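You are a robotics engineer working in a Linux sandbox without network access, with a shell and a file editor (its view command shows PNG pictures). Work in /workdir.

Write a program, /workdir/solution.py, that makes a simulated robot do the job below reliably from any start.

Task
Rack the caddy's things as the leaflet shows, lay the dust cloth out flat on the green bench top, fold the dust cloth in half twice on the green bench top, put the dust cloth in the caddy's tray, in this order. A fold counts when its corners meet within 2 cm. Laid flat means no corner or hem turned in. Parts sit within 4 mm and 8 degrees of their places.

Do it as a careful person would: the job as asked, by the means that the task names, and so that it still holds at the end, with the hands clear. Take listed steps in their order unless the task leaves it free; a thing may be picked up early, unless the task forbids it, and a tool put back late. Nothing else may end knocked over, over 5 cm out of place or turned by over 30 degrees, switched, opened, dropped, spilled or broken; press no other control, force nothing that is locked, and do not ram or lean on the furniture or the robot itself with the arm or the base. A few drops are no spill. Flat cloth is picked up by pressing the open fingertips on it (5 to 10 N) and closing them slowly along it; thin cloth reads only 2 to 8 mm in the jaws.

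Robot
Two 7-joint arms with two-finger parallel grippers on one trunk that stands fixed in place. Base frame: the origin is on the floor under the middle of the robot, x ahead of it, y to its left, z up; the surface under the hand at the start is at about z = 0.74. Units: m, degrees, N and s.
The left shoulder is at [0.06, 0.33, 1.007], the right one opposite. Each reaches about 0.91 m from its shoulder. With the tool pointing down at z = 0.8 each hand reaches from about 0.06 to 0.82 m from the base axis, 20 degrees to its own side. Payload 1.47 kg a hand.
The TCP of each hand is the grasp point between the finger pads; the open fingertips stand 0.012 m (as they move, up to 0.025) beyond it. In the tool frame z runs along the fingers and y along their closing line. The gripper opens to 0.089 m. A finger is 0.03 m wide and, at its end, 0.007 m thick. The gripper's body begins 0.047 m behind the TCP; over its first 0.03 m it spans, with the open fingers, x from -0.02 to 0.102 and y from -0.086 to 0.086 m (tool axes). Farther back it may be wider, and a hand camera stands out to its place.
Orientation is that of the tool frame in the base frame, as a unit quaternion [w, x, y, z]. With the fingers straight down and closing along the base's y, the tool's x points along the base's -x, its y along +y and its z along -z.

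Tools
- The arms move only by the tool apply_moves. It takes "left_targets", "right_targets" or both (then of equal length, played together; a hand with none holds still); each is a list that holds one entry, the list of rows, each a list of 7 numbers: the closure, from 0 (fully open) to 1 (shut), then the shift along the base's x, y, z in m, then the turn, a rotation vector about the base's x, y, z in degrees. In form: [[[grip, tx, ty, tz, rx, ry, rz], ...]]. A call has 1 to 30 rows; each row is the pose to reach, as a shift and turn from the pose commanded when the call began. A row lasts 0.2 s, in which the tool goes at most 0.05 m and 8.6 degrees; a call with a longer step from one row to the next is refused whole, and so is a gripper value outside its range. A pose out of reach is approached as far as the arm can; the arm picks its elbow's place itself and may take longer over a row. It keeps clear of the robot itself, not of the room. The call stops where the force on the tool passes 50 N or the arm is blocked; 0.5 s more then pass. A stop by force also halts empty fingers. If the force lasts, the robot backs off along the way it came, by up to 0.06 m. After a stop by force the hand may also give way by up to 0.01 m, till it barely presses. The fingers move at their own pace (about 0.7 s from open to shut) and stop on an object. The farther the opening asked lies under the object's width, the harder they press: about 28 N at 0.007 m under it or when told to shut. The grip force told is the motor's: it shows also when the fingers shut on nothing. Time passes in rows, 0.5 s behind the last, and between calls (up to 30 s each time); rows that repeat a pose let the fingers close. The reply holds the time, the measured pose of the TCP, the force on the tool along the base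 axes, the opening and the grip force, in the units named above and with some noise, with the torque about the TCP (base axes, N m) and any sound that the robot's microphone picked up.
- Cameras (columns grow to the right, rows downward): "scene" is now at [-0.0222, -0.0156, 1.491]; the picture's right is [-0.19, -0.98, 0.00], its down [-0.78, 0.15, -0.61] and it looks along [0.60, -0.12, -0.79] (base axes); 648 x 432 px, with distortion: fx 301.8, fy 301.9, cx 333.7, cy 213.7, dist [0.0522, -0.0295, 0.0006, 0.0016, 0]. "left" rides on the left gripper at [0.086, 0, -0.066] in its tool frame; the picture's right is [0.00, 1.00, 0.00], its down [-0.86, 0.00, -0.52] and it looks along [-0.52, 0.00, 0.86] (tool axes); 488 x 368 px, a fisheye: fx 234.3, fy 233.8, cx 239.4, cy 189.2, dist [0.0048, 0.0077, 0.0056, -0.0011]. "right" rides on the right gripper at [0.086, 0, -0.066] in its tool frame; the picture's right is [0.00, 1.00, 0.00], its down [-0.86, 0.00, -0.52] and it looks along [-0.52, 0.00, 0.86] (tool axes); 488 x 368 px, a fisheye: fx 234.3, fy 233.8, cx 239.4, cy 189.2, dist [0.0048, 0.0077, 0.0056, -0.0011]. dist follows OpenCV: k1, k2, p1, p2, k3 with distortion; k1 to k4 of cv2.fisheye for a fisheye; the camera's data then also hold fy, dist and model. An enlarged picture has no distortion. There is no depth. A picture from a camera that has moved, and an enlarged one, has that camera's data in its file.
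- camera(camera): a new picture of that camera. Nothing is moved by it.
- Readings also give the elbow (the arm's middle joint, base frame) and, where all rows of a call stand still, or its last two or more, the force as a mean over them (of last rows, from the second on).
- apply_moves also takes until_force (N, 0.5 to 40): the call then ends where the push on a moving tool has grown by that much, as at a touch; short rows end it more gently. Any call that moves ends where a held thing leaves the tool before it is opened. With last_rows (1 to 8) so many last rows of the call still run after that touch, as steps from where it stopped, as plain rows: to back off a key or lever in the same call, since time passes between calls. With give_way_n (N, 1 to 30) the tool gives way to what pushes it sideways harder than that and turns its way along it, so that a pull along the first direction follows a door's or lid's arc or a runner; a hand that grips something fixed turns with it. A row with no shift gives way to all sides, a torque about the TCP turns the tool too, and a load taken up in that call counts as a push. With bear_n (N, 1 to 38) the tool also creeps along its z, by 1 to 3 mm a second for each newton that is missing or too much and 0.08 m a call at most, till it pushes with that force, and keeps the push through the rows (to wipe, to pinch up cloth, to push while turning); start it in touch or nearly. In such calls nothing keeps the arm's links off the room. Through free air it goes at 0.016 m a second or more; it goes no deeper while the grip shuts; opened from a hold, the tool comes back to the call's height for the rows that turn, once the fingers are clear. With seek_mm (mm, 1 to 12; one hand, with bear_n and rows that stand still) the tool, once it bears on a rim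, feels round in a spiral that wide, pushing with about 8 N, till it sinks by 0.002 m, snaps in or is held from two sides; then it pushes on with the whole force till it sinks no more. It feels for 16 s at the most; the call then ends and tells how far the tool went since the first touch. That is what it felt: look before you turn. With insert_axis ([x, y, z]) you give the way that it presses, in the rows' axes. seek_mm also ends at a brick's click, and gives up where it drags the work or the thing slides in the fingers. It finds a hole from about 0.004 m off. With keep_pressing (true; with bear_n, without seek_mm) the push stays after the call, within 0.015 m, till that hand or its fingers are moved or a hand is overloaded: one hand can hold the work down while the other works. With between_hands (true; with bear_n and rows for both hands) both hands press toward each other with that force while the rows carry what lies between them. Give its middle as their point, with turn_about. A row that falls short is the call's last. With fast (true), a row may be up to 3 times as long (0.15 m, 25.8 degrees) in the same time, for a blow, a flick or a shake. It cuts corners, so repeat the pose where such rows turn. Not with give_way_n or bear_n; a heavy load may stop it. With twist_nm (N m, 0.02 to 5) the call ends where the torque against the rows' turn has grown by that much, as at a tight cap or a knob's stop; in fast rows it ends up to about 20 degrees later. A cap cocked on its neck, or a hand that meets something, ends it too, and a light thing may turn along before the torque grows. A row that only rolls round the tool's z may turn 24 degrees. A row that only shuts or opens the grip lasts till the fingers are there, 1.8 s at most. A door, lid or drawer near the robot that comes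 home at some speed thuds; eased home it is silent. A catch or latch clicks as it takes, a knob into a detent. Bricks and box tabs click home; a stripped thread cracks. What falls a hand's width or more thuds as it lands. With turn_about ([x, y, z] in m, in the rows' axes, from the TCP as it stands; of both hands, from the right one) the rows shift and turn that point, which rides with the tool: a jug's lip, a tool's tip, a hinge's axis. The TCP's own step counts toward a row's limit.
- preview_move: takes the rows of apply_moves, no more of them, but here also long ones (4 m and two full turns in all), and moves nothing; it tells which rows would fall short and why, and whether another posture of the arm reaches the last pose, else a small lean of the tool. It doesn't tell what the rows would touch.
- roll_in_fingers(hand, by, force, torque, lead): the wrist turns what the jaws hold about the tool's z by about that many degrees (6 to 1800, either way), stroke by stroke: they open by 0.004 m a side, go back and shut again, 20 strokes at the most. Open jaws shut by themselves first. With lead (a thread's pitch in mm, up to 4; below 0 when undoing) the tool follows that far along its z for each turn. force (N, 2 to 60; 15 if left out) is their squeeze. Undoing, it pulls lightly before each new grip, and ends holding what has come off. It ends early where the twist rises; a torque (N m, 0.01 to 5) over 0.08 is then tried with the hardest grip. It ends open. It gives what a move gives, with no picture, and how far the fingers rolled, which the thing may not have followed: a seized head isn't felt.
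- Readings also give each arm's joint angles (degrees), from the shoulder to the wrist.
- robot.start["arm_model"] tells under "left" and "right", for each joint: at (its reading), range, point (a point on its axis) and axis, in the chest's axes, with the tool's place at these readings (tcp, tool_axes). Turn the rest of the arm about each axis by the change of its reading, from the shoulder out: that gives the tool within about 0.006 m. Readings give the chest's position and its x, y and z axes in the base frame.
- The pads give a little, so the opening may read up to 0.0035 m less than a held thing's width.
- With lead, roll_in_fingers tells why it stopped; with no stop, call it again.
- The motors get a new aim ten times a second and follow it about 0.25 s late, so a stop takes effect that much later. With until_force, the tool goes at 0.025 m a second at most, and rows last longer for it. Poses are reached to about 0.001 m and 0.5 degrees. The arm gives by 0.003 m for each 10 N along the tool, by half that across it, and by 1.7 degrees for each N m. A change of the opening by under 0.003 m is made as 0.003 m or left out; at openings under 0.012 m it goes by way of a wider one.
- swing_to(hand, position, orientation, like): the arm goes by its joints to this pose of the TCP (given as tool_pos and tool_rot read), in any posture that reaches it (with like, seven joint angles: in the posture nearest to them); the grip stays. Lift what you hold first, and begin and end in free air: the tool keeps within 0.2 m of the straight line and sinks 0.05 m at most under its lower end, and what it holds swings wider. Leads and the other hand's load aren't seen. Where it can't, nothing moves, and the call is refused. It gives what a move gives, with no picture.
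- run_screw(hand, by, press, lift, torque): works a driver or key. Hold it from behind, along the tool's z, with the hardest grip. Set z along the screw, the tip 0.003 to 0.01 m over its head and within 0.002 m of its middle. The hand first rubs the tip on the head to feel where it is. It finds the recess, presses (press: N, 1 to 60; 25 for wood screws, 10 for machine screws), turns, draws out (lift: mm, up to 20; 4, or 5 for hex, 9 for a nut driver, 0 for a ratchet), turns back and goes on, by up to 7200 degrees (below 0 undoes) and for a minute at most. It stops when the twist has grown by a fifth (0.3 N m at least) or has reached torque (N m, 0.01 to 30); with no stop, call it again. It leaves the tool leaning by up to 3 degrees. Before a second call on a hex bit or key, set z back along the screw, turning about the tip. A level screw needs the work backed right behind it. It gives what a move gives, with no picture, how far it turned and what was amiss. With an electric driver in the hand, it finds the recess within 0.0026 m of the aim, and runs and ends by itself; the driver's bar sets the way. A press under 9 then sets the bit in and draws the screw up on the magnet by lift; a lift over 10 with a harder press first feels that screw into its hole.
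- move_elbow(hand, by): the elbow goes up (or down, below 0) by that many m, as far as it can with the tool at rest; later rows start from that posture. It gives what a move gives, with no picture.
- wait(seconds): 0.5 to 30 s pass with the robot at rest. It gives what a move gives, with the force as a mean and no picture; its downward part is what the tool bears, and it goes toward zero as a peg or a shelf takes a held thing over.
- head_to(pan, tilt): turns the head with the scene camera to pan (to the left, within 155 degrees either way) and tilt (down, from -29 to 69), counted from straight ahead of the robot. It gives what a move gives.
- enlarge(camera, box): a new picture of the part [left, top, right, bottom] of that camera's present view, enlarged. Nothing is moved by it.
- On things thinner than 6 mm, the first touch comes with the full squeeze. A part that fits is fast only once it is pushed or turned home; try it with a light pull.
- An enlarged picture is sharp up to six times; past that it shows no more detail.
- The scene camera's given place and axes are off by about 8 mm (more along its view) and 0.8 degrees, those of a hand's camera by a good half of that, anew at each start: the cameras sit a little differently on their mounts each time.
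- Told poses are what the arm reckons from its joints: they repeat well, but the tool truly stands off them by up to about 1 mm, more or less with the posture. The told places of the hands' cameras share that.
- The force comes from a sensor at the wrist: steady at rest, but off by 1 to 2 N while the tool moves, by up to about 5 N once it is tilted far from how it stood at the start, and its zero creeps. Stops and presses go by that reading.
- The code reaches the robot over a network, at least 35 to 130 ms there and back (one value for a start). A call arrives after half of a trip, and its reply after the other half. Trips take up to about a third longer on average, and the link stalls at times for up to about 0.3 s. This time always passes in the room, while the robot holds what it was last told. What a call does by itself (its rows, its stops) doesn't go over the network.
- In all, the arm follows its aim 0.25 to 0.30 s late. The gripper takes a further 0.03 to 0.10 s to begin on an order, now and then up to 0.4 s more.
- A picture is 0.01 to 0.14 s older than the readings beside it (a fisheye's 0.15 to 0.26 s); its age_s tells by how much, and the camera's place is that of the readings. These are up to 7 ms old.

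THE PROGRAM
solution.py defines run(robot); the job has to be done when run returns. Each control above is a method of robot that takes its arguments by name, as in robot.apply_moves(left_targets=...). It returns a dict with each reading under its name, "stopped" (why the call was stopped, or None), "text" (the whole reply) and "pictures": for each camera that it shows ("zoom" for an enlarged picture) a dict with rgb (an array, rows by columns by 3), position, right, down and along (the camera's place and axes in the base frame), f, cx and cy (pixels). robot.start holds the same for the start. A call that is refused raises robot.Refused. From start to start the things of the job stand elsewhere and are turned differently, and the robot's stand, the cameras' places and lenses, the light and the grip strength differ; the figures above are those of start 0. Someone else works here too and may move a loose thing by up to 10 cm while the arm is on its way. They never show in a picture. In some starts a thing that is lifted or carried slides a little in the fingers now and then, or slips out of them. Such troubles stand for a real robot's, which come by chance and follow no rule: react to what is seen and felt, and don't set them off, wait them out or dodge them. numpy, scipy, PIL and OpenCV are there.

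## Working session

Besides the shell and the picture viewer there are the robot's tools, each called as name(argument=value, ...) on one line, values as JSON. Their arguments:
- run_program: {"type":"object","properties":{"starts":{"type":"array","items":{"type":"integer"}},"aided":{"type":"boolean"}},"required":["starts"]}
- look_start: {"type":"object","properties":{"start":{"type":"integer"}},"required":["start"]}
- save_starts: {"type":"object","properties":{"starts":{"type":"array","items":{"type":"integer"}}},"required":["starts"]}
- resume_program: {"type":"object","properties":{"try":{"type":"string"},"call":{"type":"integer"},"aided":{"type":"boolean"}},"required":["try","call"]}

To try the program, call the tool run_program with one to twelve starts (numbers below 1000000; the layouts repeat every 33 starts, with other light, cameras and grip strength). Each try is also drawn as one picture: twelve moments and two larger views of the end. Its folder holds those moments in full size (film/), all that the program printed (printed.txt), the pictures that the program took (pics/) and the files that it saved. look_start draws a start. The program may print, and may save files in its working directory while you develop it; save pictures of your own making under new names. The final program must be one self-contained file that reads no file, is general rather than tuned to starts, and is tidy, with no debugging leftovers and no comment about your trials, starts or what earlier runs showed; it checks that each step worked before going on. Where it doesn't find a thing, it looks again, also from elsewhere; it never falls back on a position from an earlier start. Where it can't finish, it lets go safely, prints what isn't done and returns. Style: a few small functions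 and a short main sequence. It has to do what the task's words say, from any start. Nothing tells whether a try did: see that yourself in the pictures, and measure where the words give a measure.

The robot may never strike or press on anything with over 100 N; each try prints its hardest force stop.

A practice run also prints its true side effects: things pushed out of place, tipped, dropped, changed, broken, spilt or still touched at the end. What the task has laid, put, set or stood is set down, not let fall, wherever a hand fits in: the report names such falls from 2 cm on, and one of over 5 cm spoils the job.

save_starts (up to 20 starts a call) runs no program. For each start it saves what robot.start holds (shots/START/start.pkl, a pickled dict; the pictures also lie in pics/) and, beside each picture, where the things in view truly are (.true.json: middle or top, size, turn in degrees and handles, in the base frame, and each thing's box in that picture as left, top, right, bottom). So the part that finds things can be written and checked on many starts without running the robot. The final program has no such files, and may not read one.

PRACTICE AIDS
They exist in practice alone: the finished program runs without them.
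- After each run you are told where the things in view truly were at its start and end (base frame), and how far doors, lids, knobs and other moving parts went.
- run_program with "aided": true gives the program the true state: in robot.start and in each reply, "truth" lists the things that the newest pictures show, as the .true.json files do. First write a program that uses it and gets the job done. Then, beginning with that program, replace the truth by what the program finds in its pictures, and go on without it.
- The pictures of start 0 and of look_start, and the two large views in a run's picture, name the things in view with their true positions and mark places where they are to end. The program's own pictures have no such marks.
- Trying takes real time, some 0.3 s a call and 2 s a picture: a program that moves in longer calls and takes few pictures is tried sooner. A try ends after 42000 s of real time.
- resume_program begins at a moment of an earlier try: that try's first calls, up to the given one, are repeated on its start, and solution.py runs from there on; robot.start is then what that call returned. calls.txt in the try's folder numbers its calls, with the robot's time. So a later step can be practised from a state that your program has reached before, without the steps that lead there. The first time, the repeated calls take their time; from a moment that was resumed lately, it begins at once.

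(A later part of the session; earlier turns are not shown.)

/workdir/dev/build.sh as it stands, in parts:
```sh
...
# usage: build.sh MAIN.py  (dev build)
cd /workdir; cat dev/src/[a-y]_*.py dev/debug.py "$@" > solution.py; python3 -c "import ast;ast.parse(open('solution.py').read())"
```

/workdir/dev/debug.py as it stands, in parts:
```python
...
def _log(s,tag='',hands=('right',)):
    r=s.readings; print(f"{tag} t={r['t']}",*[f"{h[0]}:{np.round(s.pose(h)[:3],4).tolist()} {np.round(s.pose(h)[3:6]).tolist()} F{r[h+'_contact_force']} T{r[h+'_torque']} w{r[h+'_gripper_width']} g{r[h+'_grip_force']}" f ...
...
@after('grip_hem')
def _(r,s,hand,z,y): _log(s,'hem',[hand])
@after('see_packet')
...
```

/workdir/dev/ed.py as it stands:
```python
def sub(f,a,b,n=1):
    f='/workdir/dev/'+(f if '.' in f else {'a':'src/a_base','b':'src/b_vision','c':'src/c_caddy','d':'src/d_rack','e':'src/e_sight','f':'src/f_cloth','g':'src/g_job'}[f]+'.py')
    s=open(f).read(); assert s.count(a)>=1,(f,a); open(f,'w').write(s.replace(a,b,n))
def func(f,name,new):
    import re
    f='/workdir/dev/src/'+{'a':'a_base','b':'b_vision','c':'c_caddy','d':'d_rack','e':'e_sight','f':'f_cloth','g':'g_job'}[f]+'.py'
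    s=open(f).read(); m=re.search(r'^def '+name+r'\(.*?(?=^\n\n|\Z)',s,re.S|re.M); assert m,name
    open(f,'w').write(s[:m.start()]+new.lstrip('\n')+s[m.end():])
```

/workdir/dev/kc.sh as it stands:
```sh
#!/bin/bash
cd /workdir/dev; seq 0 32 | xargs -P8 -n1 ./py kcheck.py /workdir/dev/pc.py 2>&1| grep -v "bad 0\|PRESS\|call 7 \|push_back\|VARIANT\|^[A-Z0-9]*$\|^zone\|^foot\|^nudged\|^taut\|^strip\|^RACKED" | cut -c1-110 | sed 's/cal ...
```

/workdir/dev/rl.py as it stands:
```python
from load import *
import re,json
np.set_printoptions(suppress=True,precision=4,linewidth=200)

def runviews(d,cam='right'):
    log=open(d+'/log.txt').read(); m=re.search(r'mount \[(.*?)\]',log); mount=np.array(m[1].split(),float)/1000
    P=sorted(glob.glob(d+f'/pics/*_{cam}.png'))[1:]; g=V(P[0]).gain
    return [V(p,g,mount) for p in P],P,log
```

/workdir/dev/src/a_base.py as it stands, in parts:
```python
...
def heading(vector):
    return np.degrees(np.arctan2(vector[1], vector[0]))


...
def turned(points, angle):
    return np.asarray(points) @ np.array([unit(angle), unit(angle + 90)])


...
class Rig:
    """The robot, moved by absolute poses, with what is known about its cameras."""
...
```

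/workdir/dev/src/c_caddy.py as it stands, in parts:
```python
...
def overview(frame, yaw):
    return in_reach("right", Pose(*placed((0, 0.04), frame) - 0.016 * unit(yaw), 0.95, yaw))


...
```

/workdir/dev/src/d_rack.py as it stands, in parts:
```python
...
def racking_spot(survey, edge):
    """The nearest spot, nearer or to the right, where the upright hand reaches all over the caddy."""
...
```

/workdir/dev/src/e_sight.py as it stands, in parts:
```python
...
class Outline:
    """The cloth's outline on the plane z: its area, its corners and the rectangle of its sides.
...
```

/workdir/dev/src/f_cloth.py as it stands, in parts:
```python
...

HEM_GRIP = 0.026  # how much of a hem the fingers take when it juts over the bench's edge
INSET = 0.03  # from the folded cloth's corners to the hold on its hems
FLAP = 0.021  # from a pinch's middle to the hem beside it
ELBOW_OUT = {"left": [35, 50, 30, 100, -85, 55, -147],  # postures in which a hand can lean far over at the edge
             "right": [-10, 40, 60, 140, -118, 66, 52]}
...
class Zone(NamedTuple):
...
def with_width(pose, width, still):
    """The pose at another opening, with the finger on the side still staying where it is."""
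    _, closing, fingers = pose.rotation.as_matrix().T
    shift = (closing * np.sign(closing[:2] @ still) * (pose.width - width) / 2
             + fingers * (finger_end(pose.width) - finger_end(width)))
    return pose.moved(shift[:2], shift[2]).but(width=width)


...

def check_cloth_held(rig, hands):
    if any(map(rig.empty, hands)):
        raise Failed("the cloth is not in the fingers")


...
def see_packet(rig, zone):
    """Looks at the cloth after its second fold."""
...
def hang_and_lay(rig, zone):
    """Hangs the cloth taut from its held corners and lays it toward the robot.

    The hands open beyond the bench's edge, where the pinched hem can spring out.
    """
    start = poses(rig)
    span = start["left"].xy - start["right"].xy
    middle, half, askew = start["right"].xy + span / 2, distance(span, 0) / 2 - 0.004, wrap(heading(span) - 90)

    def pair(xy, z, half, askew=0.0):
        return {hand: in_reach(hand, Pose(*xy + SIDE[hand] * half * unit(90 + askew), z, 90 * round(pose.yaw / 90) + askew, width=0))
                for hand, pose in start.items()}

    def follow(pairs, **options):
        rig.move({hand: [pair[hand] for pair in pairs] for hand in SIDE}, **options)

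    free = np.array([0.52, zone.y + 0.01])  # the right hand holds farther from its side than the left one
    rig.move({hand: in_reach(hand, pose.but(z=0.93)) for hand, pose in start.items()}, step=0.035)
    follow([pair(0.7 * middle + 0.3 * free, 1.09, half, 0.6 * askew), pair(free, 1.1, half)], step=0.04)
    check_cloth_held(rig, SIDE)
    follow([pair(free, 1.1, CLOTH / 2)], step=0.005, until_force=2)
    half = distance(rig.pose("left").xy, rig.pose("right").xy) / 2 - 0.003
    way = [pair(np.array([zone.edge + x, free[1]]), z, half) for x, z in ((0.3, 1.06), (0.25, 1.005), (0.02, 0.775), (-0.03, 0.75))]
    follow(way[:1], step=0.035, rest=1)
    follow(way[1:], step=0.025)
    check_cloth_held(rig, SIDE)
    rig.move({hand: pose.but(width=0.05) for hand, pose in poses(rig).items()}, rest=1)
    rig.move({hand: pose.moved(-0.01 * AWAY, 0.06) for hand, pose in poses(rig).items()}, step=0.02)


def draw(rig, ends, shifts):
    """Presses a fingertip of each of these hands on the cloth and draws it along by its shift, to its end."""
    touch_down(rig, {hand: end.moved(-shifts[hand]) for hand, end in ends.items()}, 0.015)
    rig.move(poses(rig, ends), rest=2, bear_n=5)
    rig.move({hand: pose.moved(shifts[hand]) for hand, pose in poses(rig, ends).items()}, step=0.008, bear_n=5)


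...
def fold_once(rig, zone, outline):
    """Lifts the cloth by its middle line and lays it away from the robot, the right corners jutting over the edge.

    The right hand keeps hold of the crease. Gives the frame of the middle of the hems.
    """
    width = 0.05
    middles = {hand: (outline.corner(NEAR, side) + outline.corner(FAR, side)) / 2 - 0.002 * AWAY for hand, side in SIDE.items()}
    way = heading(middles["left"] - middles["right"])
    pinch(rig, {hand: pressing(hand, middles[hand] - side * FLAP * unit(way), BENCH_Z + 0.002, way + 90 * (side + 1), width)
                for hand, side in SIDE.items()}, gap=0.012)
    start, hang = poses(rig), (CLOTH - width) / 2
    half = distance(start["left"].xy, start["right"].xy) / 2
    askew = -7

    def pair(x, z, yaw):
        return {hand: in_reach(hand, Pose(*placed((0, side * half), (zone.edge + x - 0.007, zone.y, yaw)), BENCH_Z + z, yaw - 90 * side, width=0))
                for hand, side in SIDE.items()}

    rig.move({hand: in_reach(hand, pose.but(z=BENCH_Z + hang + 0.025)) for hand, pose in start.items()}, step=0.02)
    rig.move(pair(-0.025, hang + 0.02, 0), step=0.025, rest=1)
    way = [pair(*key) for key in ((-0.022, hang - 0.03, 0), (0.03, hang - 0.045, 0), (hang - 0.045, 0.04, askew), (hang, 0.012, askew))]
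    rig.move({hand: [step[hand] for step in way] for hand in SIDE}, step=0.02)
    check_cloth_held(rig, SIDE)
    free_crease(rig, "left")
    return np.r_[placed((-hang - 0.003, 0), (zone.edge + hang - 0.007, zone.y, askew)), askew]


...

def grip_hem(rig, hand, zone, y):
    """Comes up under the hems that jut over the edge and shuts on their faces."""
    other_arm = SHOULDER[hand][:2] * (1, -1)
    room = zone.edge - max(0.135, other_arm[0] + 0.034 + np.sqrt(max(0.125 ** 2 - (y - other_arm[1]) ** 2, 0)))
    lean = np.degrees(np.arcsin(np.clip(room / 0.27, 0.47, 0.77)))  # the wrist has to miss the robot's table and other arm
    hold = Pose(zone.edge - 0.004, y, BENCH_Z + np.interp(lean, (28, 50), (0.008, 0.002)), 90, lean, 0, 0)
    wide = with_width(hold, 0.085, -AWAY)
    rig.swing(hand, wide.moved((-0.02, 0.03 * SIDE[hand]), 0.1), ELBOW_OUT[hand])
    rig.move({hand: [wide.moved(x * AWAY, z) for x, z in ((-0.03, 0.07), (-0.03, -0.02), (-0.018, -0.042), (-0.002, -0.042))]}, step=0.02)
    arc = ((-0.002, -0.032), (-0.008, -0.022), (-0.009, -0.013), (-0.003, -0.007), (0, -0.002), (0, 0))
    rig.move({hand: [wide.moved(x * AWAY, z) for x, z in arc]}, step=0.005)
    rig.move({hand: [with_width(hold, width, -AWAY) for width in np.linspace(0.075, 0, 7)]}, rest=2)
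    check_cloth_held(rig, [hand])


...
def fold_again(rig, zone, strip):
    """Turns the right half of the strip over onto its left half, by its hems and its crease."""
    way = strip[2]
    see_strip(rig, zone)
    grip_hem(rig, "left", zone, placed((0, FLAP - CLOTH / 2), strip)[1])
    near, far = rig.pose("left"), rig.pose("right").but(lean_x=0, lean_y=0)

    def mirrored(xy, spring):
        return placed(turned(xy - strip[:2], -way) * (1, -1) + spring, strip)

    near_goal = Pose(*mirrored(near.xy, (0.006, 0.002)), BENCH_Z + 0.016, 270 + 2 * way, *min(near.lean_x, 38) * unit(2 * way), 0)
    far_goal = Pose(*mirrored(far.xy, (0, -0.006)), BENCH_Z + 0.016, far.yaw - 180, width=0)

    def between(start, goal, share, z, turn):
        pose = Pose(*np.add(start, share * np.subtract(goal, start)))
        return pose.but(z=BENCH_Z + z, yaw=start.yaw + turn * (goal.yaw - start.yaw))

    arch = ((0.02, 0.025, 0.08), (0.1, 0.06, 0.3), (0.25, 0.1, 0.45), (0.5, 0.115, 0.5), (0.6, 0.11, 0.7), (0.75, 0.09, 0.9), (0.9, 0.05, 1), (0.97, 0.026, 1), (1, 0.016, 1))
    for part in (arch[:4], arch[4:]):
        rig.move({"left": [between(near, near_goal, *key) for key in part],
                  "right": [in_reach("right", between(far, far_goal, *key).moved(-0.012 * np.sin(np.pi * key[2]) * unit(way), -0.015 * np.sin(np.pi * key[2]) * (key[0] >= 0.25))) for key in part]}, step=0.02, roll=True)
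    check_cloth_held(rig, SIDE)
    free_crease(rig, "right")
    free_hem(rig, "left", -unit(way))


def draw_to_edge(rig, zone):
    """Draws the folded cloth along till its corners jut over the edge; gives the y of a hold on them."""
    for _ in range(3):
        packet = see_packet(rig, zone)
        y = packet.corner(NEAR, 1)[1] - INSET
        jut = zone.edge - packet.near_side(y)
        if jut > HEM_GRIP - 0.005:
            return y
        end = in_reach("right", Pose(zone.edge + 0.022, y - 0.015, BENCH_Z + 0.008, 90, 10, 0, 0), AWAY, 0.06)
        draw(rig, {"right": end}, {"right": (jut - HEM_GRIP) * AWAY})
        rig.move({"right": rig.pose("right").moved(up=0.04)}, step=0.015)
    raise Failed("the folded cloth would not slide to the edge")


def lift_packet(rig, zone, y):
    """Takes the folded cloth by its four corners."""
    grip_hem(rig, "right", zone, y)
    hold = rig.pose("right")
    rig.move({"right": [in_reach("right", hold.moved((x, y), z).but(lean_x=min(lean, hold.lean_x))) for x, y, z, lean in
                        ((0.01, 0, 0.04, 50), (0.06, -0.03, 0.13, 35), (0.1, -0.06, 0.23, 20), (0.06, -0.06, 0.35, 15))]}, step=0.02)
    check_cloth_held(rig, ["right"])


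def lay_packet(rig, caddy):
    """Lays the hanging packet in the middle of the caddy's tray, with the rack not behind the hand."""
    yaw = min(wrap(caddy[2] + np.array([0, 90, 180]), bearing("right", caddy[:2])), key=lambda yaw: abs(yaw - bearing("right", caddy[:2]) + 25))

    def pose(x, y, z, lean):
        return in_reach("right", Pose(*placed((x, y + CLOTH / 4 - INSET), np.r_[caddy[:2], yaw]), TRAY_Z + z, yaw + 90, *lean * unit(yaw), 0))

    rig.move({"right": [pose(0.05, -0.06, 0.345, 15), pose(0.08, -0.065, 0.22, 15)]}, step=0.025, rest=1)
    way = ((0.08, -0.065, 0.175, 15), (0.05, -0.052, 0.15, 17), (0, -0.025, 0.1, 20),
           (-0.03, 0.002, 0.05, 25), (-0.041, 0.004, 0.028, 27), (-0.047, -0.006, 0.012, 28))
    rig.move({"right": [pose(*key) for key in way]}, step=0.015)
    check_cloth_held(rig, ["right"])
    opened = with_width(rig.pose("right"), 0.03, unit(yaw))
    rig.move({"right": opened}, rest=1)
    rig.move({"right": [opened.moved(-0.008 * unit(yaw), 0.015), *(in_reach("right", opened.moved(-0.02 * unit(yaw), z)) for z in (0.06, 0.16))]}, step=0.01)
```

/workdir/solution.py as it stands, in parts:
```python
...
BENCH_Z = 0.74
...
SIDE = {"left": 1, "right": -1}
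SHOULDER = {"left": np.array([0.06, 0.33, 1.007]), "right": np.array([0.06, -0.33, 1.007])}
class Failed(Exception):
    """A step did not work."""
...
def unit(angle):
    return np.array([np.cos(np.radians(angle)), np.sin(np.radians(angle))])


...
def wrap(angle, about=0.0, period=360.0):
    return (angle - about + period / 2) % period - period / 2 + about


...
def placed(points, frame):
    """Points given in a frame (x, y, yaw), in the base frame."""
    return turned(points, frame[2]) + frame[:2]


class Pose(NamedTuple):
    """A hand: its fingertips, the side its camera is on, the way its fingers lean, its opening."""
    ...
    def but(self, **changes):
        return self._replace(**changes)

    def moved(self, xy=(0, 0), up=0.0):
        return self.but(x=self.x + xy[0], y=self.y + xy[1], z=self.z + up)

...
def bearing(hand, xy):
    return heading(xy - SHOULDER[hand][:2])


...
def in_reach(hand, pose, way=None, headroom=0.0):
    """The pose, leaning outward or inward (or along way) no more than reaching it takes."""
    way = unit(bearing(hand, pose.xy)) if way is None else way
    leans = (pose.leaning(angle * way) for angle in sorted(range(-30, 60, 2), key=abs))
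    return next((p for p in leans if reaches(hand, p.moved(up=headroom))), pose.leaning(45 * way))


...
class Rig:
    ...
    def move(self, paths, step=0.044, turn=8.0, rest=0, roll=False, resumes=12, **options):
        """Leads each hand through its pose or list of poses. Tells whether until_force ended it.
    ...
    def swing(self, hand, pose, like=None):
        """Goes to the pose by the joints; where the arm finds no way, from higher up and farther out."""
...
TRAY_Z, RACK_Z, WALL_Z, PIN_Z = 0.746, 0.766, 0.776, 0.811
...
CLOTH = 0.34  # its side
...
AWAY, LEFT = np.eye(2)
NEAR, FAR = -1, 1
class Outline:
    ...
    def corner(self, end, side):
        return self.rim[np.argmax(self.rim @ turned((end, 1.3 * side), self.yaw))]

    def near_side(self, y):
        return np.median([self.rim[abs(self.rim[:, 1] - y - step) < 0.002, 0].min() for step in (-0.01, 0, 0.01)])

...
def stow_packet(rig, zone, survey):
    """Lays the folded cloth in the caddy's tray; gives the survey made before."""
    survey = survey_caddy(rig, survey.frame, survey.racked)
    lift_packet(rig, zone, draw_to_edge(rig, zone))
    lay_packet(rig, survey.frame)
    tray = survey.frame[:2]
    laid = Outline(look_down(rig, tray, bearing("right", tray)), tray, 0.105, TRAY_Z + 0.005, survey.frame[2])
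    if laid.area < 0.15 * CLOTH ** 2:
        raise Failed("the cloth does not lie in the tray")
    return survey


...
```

```bash
cd /workdir/dev; cat > l.py <<'E'
from ed import *
func('f','grip_hem','''
def hem_hold(hand, zone, y):
    """A hold on hems at the bench's edge, as flat as the robot's table and its other arm let the wrist be."""
    other_arm = SHOULDER[hand][:2] * (1, -1)
    room = zone.edge - max(0.135, other_arm[0] + 0.034 + np.sqrt(max(0.125 ** 2 - (y - other_arm[1]) ** 2, 0)))
    lean = np.degrees(np.arcsin(np.clip(room / 0.27, 0.47, 0.77)))
    return Pose(zone.edge - 0.004, y, BENCH_Z + np.interp(lean, (28, 50), (0.008, 0.002)), 90, lean, 0, 0)


def grip_hem(rig, hand, hold):
    """Comes up under the hems that jut over the edge and shuts on their faces."""
    wide = with_width(hold, 0.085, -AWAY)
    rig.swing(hand, wide.moved((-0.02, 0.03 * SIDE[hand]), 0.1), ELBOW_OUT[hand])
    under = ((-0.03, 0.07), (-0.03, -0.02), (-0.018, -0.042), (-0.002, -0.042))
    up = ((-0.002, -0.032), (-0.008, -0.022), (-0.009, -0.013), (-0.003, -0.007), (0, -0.002), (0, 0))
    rig.move({hand: [wide.moved(x * AWAY, z) for x, z in under]}, step=0.02)
    rig.move({hand: [wide.moved(x * AWAY, z) for x, z in up]}, step=0.005)
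    rig.move({hand: [with_width(hold, width, -AWAY) for width in np.linspace(0.075, 0, 7)]}, rest=2)
    check_cloth_held(rig, [hand])
''')
sub('f','grip_hem(rig, "left", zone, placed((0, FLAP - CLOTH / 2), strip)[1])','grip_hem(rig, "left", hem_hold("left", zone, placed((0, FLAP - CLOTH / 2), strip)[1]))')
func('f','draw_to_edge','''
def draw_to_edge(rig, zone):
    """Draws the folded cloth along till its corners jut over the edge; gives a hold on them."""
    for _ in range(3):
        packet = see_packet(rig, zone)
        hold = hem_hold("right", zone, packet.corner(NEAR, 1)[1] - INSET)
        jut = zone.edge - packet.near_side(hold.y)
        if jut > HEM_GRIP - 0.003:
            return hold
        end = in_reach("right", Pose(zone.edge + 0.022, hold.y - 0.015, BENCH_Z + 0.008, 90, 10, 0, 0), AWAY, 0.06)
        draw(rig, {"right": end}, {"right": (jut - HEM_GRIP - (hold.z - BENCH_Z)) * AWAY})
        rig.move({"right": rig.pose("right").moved(up=0.04)}, step=0.015)
    raise Failed("the folded cloth would not slide to the edge")
''')
sub('f','HEM_GRIP = 0.026  # how much of a hem the fingers take when it juts over the bench\'s edge','HEM_GRIP = 0.024  # how much of a hem the fingers take when it juts over the bench\'s edge')
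sub('f','''def lift_packet(rig, zone, y):
    """Takes the folded cloth by its four corners."""
    grip_hem(rig, "right", zone, y)
''','''def lift_packet(rig, hold):
    """Takes the folded cloth by its four corners."""
    grip_hem(rig, "right", hold)
''')
sub('g','lift_packet(rig, zone, draw_to_edge(rig, zone))','lift_packet(rig, draw_to_edge(rig, zone))')
sub('debug.py',"def _(r,s,hand,z,y): _log(s,'hem',[hand])","def _(r,s,hand,hold): _log(s,'hem',[hand])")
func('f','lay_packet','''
def lay_packet(rig, caddy):
    """Lays the hanging packet in the middle of the caddy's tray, with the rack not behind the hand.

    One finger pins the packet to the tray while the other lets its corners fall back.
    """
    ahead = bearing("right", caddy[:2])
    yaw = min(wrap(caddy[2] + np.array([0, 90, 180]), ahead), key=lambda yaw: abs(yaw - ahead + 25))

    def pose(x, y, z, lean):
        xy = placed((x, y + CLOTH / 4 - INSET), np.r_[caddy[:2], yaw])
        return in_reach("right", Pose(*xy, TRAY_Z + z, yaw + 90, *lean * unit(yaw), 0))

    rig.move({"right": [pose(0.05, -0.06, 0.345, 15), pose(0.083, -0.065, 0.22, 15)]}, step=0.025, rest=1)
    way = ((0.083, -0.065, 0.175, 15), (0.053, -0.052, 0.15, 17), (0.003, -0.025, 0.1, 20),
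           (-0.027, 0.002, 0.05, 20), (-0.042, 0.004, 0.028, 16), (-0.05, -0.004, 0.016, 12))
    rig.move({"right": [pose(*key) for key in way]}, step=0.015)
    rig.move({"right": pose(-0.05, -0.004, 0.004, 12)}, step=0.004, until_force=2)
    check_cloth_held(rig, ["right"])
    opened = with_width(rig.pose("right"), 0.034, unit(yaw))
    rig.move({"right": opened}, rest=2)
    away = [in_reach("right", opened.moved(-x * unit(yaw), z)) for x, z in ((0.004, 0.015), (0.012, 0.06), (0.012, 0.16))]
    rig.move({"right": away}, step=0.01)
''')
sub('f','''    def between(start, goal, share, z, turn):
        pose = Pose(*np.add(start, share * np.subtract(goal, start)))
        return pose.but(z=BENCH_Z + z, yaw=start.yaw + turn * (goal.yaw - start.yaw))

    arch = ((0.02, 0.025, 0.08), (0.1, 0.06, 0.3), (0.25, 0.1, 0.45), (0.5, 0.115, 0.5), (0.6, 0.11, 0.7), (0.75, 0.09, 0.9), (0.9, 0.05, 1), (0.97, 0.026, 1), (1, 0.016, 1))
    for part in (arch[:4], arch[4:]):
        rig.move({"left": [between(near, near_goal, *key) for key in part],
                  "right": [in_reach("right", between(far, far_goal, *key).moved(-0.012 * np.sin(np.pi * key[2]) * unit(way), -0.015 * np.sin(np.pi * key[2]) * (key[0] >= 0.25))) for key in part]}, step=0.02, roll=True)
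''','''    def pair(share, z, turn):
        left, right = (Pose(*np.add(a, share * np.subtract(b, a))).but(z=BENCH_Z + z, yaw=a.yaw + turn * (b.yaw - a.yaw))
                       for a, b in ((near, near_goal), (far, far_goal)))
        slack = np.sin(np.pi * turn)  # the held hems stand across the strip while the hands turn
        return {"left": left, "right": in_reach("right", right.moved(-0.012 * slack * unit(way), -0.015 * slack * (share > 0.2)))}

    rise = ((0.02, 0.025, 0.08), (0.1, 0.06, 0.3), (0.25, 0.1, 0.45), (0.5, 0.115, 0.5))
    fall = ((0.6, 0.11, 0.7), (0.75, 0.09, 0.9), (0.9, 0.05, 1), (0.97, 0.026, 1), (1, 0.016, 1))
    for keys in (rise, fall):
        follow(rig, [pair(*key) for key in keys], step=0.02, roll=True)
''')
sub('f','''    def follow(pairs, **options):
        rig.move({hand: [pair[hand] for pair in pairs] for hand in SIDE}, **options)

''','')
s=open('src/f_cloth.py').read().replace('    follow([','    follow(rig, [').replace('    follow(way','    follow(rig, way'); open('src/f_cloth.py','w').write(s)
sub('f','''def check_cloth_held(''','''def follow(rig, pairs, **options):
    rig.move({hand: [pair[hand] for pair in pairs] for hand in SIDE}, **options)


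def check_cloth_held(''')
sub('f','''    way = [pair(*key) for key in ((-0.022, hang - 0.03, 0), (0.03, hang - 0.045, 0), (hang - 0.045, 0.04, askew), (hang, 0.012, askew))]
    rig.move({hand: [step[hand] for step in way] for hand in SIDE}, step=0.02)
''','''    follow(rig, [pair(-0.022, hang - 0.03, 0), pair(0.03, hang - 0.045, 0),
                 pair(hang - 0.045, 0.04, askew), pair(hang, 0.012, askew)], step=0.02)
''')
E
python3 l.py; cd ..; dev/build.sh /dev/null; cat dev/pc.py | head -5; cp solution.py dev/pc.py; dev/kc.sh; cat dev/kcheck.py | head -70
```

```text
import types
note=lambda *a:None; Rig.log=lambda *a:None; Rig.view=lambda *a:None; Rig.audit=lambda *a:None; Rig.seen=lambda *a:None; Rig.peek=lambda *a:None; _corners=lambda *a:None; _tray=lambda *a:None
peek=closeup=lambda *a:None; _seen=lambda *a:None; _log=lambda *a:None; Rig.gap=lambda *a:0.003; Rig.holds=lambda *a:True
T=[t for t in F.r['truth'] if t['name']=="caddy's tray"][0]; fr=np.r_[T['top'][:2],T['yaw']]
CL=[t for t in F.r['truth'] if t['name']=="dust cloth"][0]; HC=np.array(CL['own_corners'])[:,:2]; x0=[t for t in F.r['truth'] if t['name']=="green bench top"][0]['top'][0]-.32
Still running in the background as job /tmp/bash_jobs.1000/1f45edf3fdec (pid 17726).
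```

```bash
kill -- -$(cat /tmp/bash_jobs.1000/1f45edf3fdec/pid); cd /workdir; grep -l "CL=\[t for t in F.r" -r dev /tmp/*.py /tmp/bash_jobs.1000 2>/dev/null | head; ls dev/old027; cat dev/kcheck.py; cat dev/pf.py | head -30; cat dev/pk.py | head
```

```text
/tmp/pc.py
/tmp/bash_jobs.1000/1f45edf3fdec/stdout
a_base.py
b_vision.py
c_caddy.py
d_rack.py
debug.py
e_sight.py
f_cloth.py
g_job.py
m_all.py
"""Kinematic check of solution.py with perception stubbed by the given patch file."""
import sys,os; sys.path.insert(0,'/workdir/dev')
from fake import *
for i in map(int,sys.argv[2:]):
    os.makedirs(f'/tmp/f/start{i}',exist_ok=True);os.chdir(f'/tmp/f/start{i}');ns={};exec(open('/workdir/solution.py').read(),ns);f=Fake(i);ns['F']=f;exec(open(sys.argv[1]).read(),ns);ns['run'](f);print(i,'t',round(f.r['t']),'calls',f.calls,'bad',f.bad)
"""pf.py RUN[,RUN] ncols [starts]: plan views of the packet after fold 2"""
from rl import *
import sys
from cam import tile
ims=[]
for run in sys.argv[1].split(','):
  for d in sorted(glob.glob(f'/workdir/runs/{run}_start*')):
    s=d.split('start')[1]; log=open(d+'/log.txt').read()
    if 'FOLD2' not in log or len(sys.argv)>3 and s not in sys.argv[3].split(','): continue
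    mount=np.array(re.search(r'mount \[(.*?)\]',log)[1].split(),float)/1000
    z=[l for l in log.split('\n') if l.startswith('zone')][0].split(); c=np.array([float(z[1])+.08,float(z[2])+.085])
    g=V(sorted(glob.glob(d+'/pics/*_right.png'))[1]).gain
    Z=[(z,json.load(open(z[:-4]+'.json'))) for z in sorted(glob.glob(d+'/pics/*_zoom.png'))]
    for z,j in Z:
        if j['position'][2]>1.3: continue
        v=V(z,g,mount)
        try: o=Outline(v,c,.745)
        except Exception: continue
        if o.area<.4*CLOTH**2 and distance(o.centre,c)<.05: break
    P=grid(c,.11,.001); im=v.plan(P,.746).clip(0,255).astype(np.uint8)[...,::-1].transpose(1,0,2)[::-1,::-1].copy()
    cv2.putText(im,f"{run}:{s}",(3,14),0,0.45,(0,255,255),1); ims.append(im)
cv2.imwrite('/tmp/a.png',tile(ims,int(sys.argv[2])))
"""pk.py RUN starts idx ncols scale: scene zooms only"""
import sys,glob,json
from cam import *
ims=[]
for s in sys.argv[2].split(','):
    fs=[f for f in sorted(glob.glob(f'/workdir/runs/{sys.argv[1]}_start{s}/pics/*zoom.png')) if json.load(open(f[:-4]+'.json'))['position'][2]>1.3]
    for i in map(int,sys.argv[3].split(',')):
        try: f=fs[i]
        except IndexError: ims.append(np.zeros_like(ims[-1])); continue
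        im=cv2.imread(f); k=float(sys.argv[5])*640/im.shape[1]
```

```bash
cd /workdir; cat /tmp/pc.py; ls -la /tmp/pc.py; cat dev/fake.py
```

```text
import types
note=lambda *a:None; Rig.log=lambda *a:None; Rig.view=lambda *a:None; Rig.audit=lambda *a:None; Rig.seen=lambda *a:None; Rig.peek=lambda *a:None; _corners=lambda *a:None; _tray=lambda *a:None
Rig.gap=lambda *a:0.003; Rig.holds=lambda *a:True
T=[t for t in F.r['truth'] if t['name']=="caddy's tray"][0]; fr=np.r_[T['top'][:2],T['yaw']]
CL=[t for t in F.r['truth'] if t['name']=="dust cloth"][0]; HC=np.array(CL['own_corners'])[:,:2]; x0=[t for t in F.r['truth'] if t['name']=="green bench top"][0]['top'][0]-.32
SV=types.SimpleNamespace(frame=fr,loose={i:placed(p,fr) for i,p in enumerate([(.073,.073),(-.073,.073),(.073,-.073),(-.073,-.073)])})
find_caddy=lambda *a:fr; calibrate=lambda r,f:f; bench_edge=lambda *a:x0; rack_things=lambda r,s:s
def survey_caddy(r,*a): r.move({'right':overview(SV.frame,bearing('right',SV.frame[:2]))}); return SV
def slide_caddy(r,s,g): SV.frame=np.r_[g,fr[2]]; return SV
NO=[0]
def nearest_obstacle(v,z):
    NO[0]+=1; Z[0]=z; return np.array([x0+(.33 if NO[0]==1 else .4),z.y+.1])
N=[0]; Z=[0]
def init(s,v,c,z):
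    k=N[0]; N[0]+=1; s.area=.1
    if k<2: s.centre=HC.mean(0); s.yaw=heading(HC[0]-HC[1]); s.size=np.array([.2,.2]); s.rim=HC; return
    cx,cy,a,b,t=[(.1,0,.32,.34,0),(.176,0,.34,.34,0),(.085,.095,.17,.17,-6),(.055,.095,.17,.17,0)][k-2]
    s.centre=np.array([x0+cx,Z[0].y+cy]); s.yaw=t; s.size=np.array([a,b]); s.rim=s.centre+turned(s.size/2*np.array([(1,1),(1,-1),(-1,-1),(-1,1)]),t)
Outline.__init__=init
_mv=Rig.move
def mv(s,p,*a,**k):
    b=F.bad; F.bad=min(F.bad,0); r=_mv(s,p,*a,**k)
    if F.bad: print('   in',sys._getframe(1).f_code.co_name,sys._getframe(2).f_code.co_name,F.bad)
    F.bad+=b; return r or 'until_force' in k
Rig.move=mv
-rw-r--r-- 1 agent agent 1711 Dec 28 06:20 /tmp/pc.py
"""Kinematic stand-in for the robot: checks calls for form, step limits and reach; no physics."""
import sys,os,pickle,json,numpy as np
sys.path.insert(0,'/workdir/dev')
from scipy.spatial.transform import Rotation as Rot
import kin,cam
class Fake:
    class Refused(Exception):pass
    def __init__(s,i):
        s.start=pickle.load(open(f'/workdir/shots/{i%33}/start.pkl','rb'));s.r={k:v for k,v in s.start.items()};s.start['truth']=s.r['truth']=list(cam.truth(i).values());s.A=kin.arms(i%33);s.calls=0;s.bad=0
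    def pose(s,h):
        w,x,y,z=s.r[h+'_tool_rot'];return np.array(s.r[h+'_tool_pos']),Rot.from_quat([x,y,z,w])
    def set(s,h,p,R,q0=None):
        q,e=s.A[h].ik(p,R.as_matrix(),s.r[h+'_joint angles'] if q0 is None else q0)
        if e>0.002: s.bad+=1;print('UNREACHABLE call',s.calls,h,p.round(3),round(e,3),q.round()) if s.bad<2 else 0
        x,y,z,w=R.as_quat();s.r[h+'_tool_pos']=p.tolist();s.r[h+'_tool_rot']=[w,x,y,z];s.r[h+'_joint angles']=q.tolist()
    def clear(s):
        P=[]
        for h in s.A:
            t,R,pts,_=s.A[h].fk(np.array(s.r[h+'_joint angles']));c=[pts[3],pts[5],pts[6],t-0.06*R[:,2]]
            P.append(np.concatenate([np.linspace(a,b,8) for a,b in zip(c,c[1:])]))
        d=np.linalg.norm(P[0][:,None]-P[1],axis=2).min()
        if d<0.13: print('ARMS CLOSE call',s.calls,round(d,3),[f.name for f in __import__('traceback').extract_stack() if f.name not in('wrapped','mv','move','_play','call','apply_moves','clear')][-3:])
    def apply_moves(s,**k):
        s.calls+=1
        for h in s.A:
            if h+'_targets' in k:
                rows=np.array(k[h+'_targets'][0]);assert 1<=len(rows)<=30 and np.isfinite(rows).all();p,R=s.pose(h);a=np.zeros(7)
                for r in rows:
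                    assert np.linalg.norm(r[1:4]-a[1:4])<=0.05 and np.degrees((Rot.from_rotvec(r[4:],degrees=True)*Rot.from_rotvec(a[4:],degrees=True).inv()).magnitude())<=8.6,(a,r);a=r
                    s.set(h,p+r[1:4],Rot.from_rotvec(r[4:],degrees=True)*R)
        s.clear();s.r['t']+=0.2*len(rows)+0.6;return dict(s.r)
    def swing_to(s,hand,position,orientation,like=None):
        s.calls+=1;w,x,y,z=orientation;s.set(hand,np.array(position),Rot.from_quat([x,y,z,w]),like);s.clear();s.r['t']+=3;return dict(s.r)
    def enlarge(s,**k): s.calls+=1;return dict(s.r,pictures={'zoom':s.start['pictures']['scene']})
    def __getattr__(s,n): return lambda **k: dict(s.r)
if __name__=='__main__':
    for i in map(int,sys.argv[1:]):
        os.makedirs(f'/tmp/f/start{i}',exist_ok=True);os.chdir(f'/tmp/f/start{i}');ns={};exec(open('/workdir/solution.py').read(),ns);f=Fake(i)
        if 'look' in ns:
            old=ns['look']
            def look(g,c,tag,r=0):
                old(g,c,tag);c=np.array(c);g.c=c
                return np.array([[c[0]+a,c[1]+b,0.74] for a,b in((.165,.17),(-.165,.17),(-.165,-.17),(.165,-.17))])
            ns['outline']=lambda g,z:g.c[:2]+np.array([[np.cos(t),np.sin(t)] for t in np.linspace(0,6.28,200)]).clip(-.6,.6)*.15
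            ns['look']=look;ns['Rig'].cloth=lambda *a:np.zeros((4,3));ns['spreadof']=lambda C:5;f.r['right_gripper_width']=0.004
        ns['held']=lambda *a:True;ns['touch']=lambda *a:None;next(t for t in f.r['truth'] if t['name']=='dust cloth')['lies_open']=1;ns['Rig'].log=lambda *a:None;ns['run'](f);print(i,'t',round(f.r['t']),'calls',f.calls)
```

```bash
cd /workdir; cat > dev/pc.py <<'E'
import types
note=lambda *a:None; Rig.view=lambda *a:None; _corners=lambda *a:None; _tray=lambda *a:None
peek=closeup=lambda *a:None; _seen=lambda *a:None; _log=lambda *a:None; Rig.gap=lambda *a:0.003; Rig.holds=lambda *a:True
T=[t for t in F.r['truth'] if t['name']=="caddy's tray"][0]; fr=np.r_[T['top'][:2],T['yaw']]
CL=[t for t in F.r['truth'] if t['name']=="dust cloth"][0]; HC=np.array(CL['own_corners'])[:,:2]; x0=[t for t in F.r['truth'] if t['name']=="green bench top"][0]['top'][0]-.32
SV=types.SimpleNamespace(frame=fr,racked=[],loose={i:placed(p,fr) for i,p in enumerate([(.073,.073),(-.073,.073),(.073,-.073),(-.073,-.073)])})
find_caddy=lambda *a:fr; calibrate=lambda r,f:f; bench_edge=lambda *a:x0
def rack_things(r,s,e): return slide_caddy(r,s,racking_spot(s,e))
def survey_caddy(r,*a): r.move({'right':overview(SV.frame,bearing('right',SV.frame[:2]))}); return SV
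def slide_caddy(r,s,g): SV.frame=np.r_[g,fr[2]]; return SV
NO=[0]; Z=[0]; N={}
def nearest_obstacle(v,z):
    NO[0]+=1; Z[0]=z; return np.array([x0+(.33 if NO[0]==1 else .4),z.y+.1])
def init(s,v,c,half,z,yaw=0):
    who=sys._getframe(1).f_code.co_name; k=N[who]=N.get(who,-1)+1; s.area=.1
    if who in('find_heap','pinch_corners'): s.centre=HC.mean(0); s.yaw=heading(HC[0]-HC[1]); s.size=np.array([.2,.2]); s.rim=HC; return
    cx,cy,a,b,t={'see_cloth':[(.1,0,.32,.34,0),(.176,0,.34,.34,0)],'see_strip':[(.085,0,.17,.34,-7)],'see_packet':[(.085,.085,.17,.17,-7)]*2+[(.055,.09,.17,.17,0)],'stow_packet':[(0,0,.17,.17,0)]}[who][k]
    s.centre=np.array([x0+cx,Z[0].y+cy]); s.yaw=t; s.size=np.array([a,b]); C=s.centre+turned(s.size/2*np.array([(1,1),(1,-1),(-1,-1),(-1,1),(1,1)]),t)
    s.rim=np.vstack([np.linspace(p,q,300) for p,q in zip(C,C[1:])])
Outline.__init__=init
_mv=Rig.move
def mv(s,p,*a,**k):
    b=F.bad; F.bad=min(F.bad,0); r=_mv(s,p,*a,**k)
    if F.bad: print('   in',sys._getframe(1).f_code.co_name,sys._getframe(2).f_code.co_name,F.bad)
    F.bad+=b; return r or 'until_force' in k
Rig.move=mv
E
cp dev/pc.py /tmp/pc_backup.py; sed -i 's/def apply_moves(s,\*\*k):/def apply_moves(s,**k):\n        s.r["stopped"]=None/' dev/fake.py; timeout 100 dev/py kcheck.py /workdir/dev/pc.py 14 2>&1 | tail -20
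```

```text
ARMS CLOSE call 53 0.13 ['grip_hem', 'swing', 'swing_to']
ARMS CLOSE call 55 0.122 ['fold_twice', 'fold_again', 'grip_hem']
UNREACHABLE call 62 left [0.266 0.114 0.798] 0.007 [  8. -27.  50. 179. -22.  -3. -24.]
   in free_hem fold_again 7
14 t 216 calls 89 bad 7
```

```bash
cd /workdir; timeout 550 dev/kc.sh
```

```text
      5 -
      1 UNREACHABLE  right [0.522 0.129 1.068] 0.028 [173. -60. -81.  78. -74.  89.  49.]
      1 UNREACHABLE  right [ 0.494 -0.348  0.985] 0.676 [ 131. -109.  -37.  115.  -90.  145. -173.]
      1 UNREACHABLE  right [ 0.481 -0.024  1.052] 0.585 [ 164.  -83.  -52.  101.  -90.  124. -173.]
      1 UNREACHABLE  right [ 0.471 -0.032  1.069] 0.543 [ 166.  -84.  -48.   99.  -90.  130. -173.]
      1 UNREACHABLE  right [ 0.432 -0.352  1.022] 0.004 [ 134. -109.  -28.  117.  -78.  154. -173.]
      1 UNREACHABLE  left [0.266 0.114 0.798] 0.007 [  8. -27.  50. 179. -22.  -3. -24.]
      1 ARMS CLOSE  0.13 ['grip_hem', 'swing', 'swing_to']
      1 ARMS CLOSE  0.129 ['grip_hem', 'swing', 'swing_to']
      1 ARMS CLOSE  0.122 ['grip_hem', 'swing', 'swing_to']
      1 ARMS CLOSE  0.122 ['fold_twice', 'fold_again', 'grip_hem']
      1    in survey_caddy do_job 16
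```

```bash
cd /workdir; sed -i 's/^find_caddy=lambda \*a:fr; /def find_caddy(r): r.park("right"); r.swing("right",overview(fr,bearing("right",fr[:2]))); return fr\n/' dev/pc.py; cp dev/pc.py /tmp/pc_backup.py; timeout 550 dev/kc.sh
```

```text
      4 -
      2 UNREACHABLE  right [0.818 0.1   0.752] 0.01 [ 48. 109. -95.  27.  -2.  20.  19.]
      1 UNREACHABLE  right [0.818 0.1   0.752] 0.01 [ 48. 108. -94.  27.  -4.  20.  20.]
      1 UNREACHABLE  left [0.266 0.114 0.798] 0.007 [  8. -27.  50. 179. -22.  -3. -24.]
      1 ARMS CLOSE  0.13 ['grip_hem', 'swing', 'swing_to']
      1 ARMS CLOSE  0.129 ['grip_hem', 'swing', 'swing_to']
      1 ARMS CLOSE  0.122 ['grip_hem', 'swing', 'swing_to']
      1 ARMS CLOSE  0.122 ['fold_twice', 'fold_again', 'grip_hem']
      1    in free_hem fold_again 7
```

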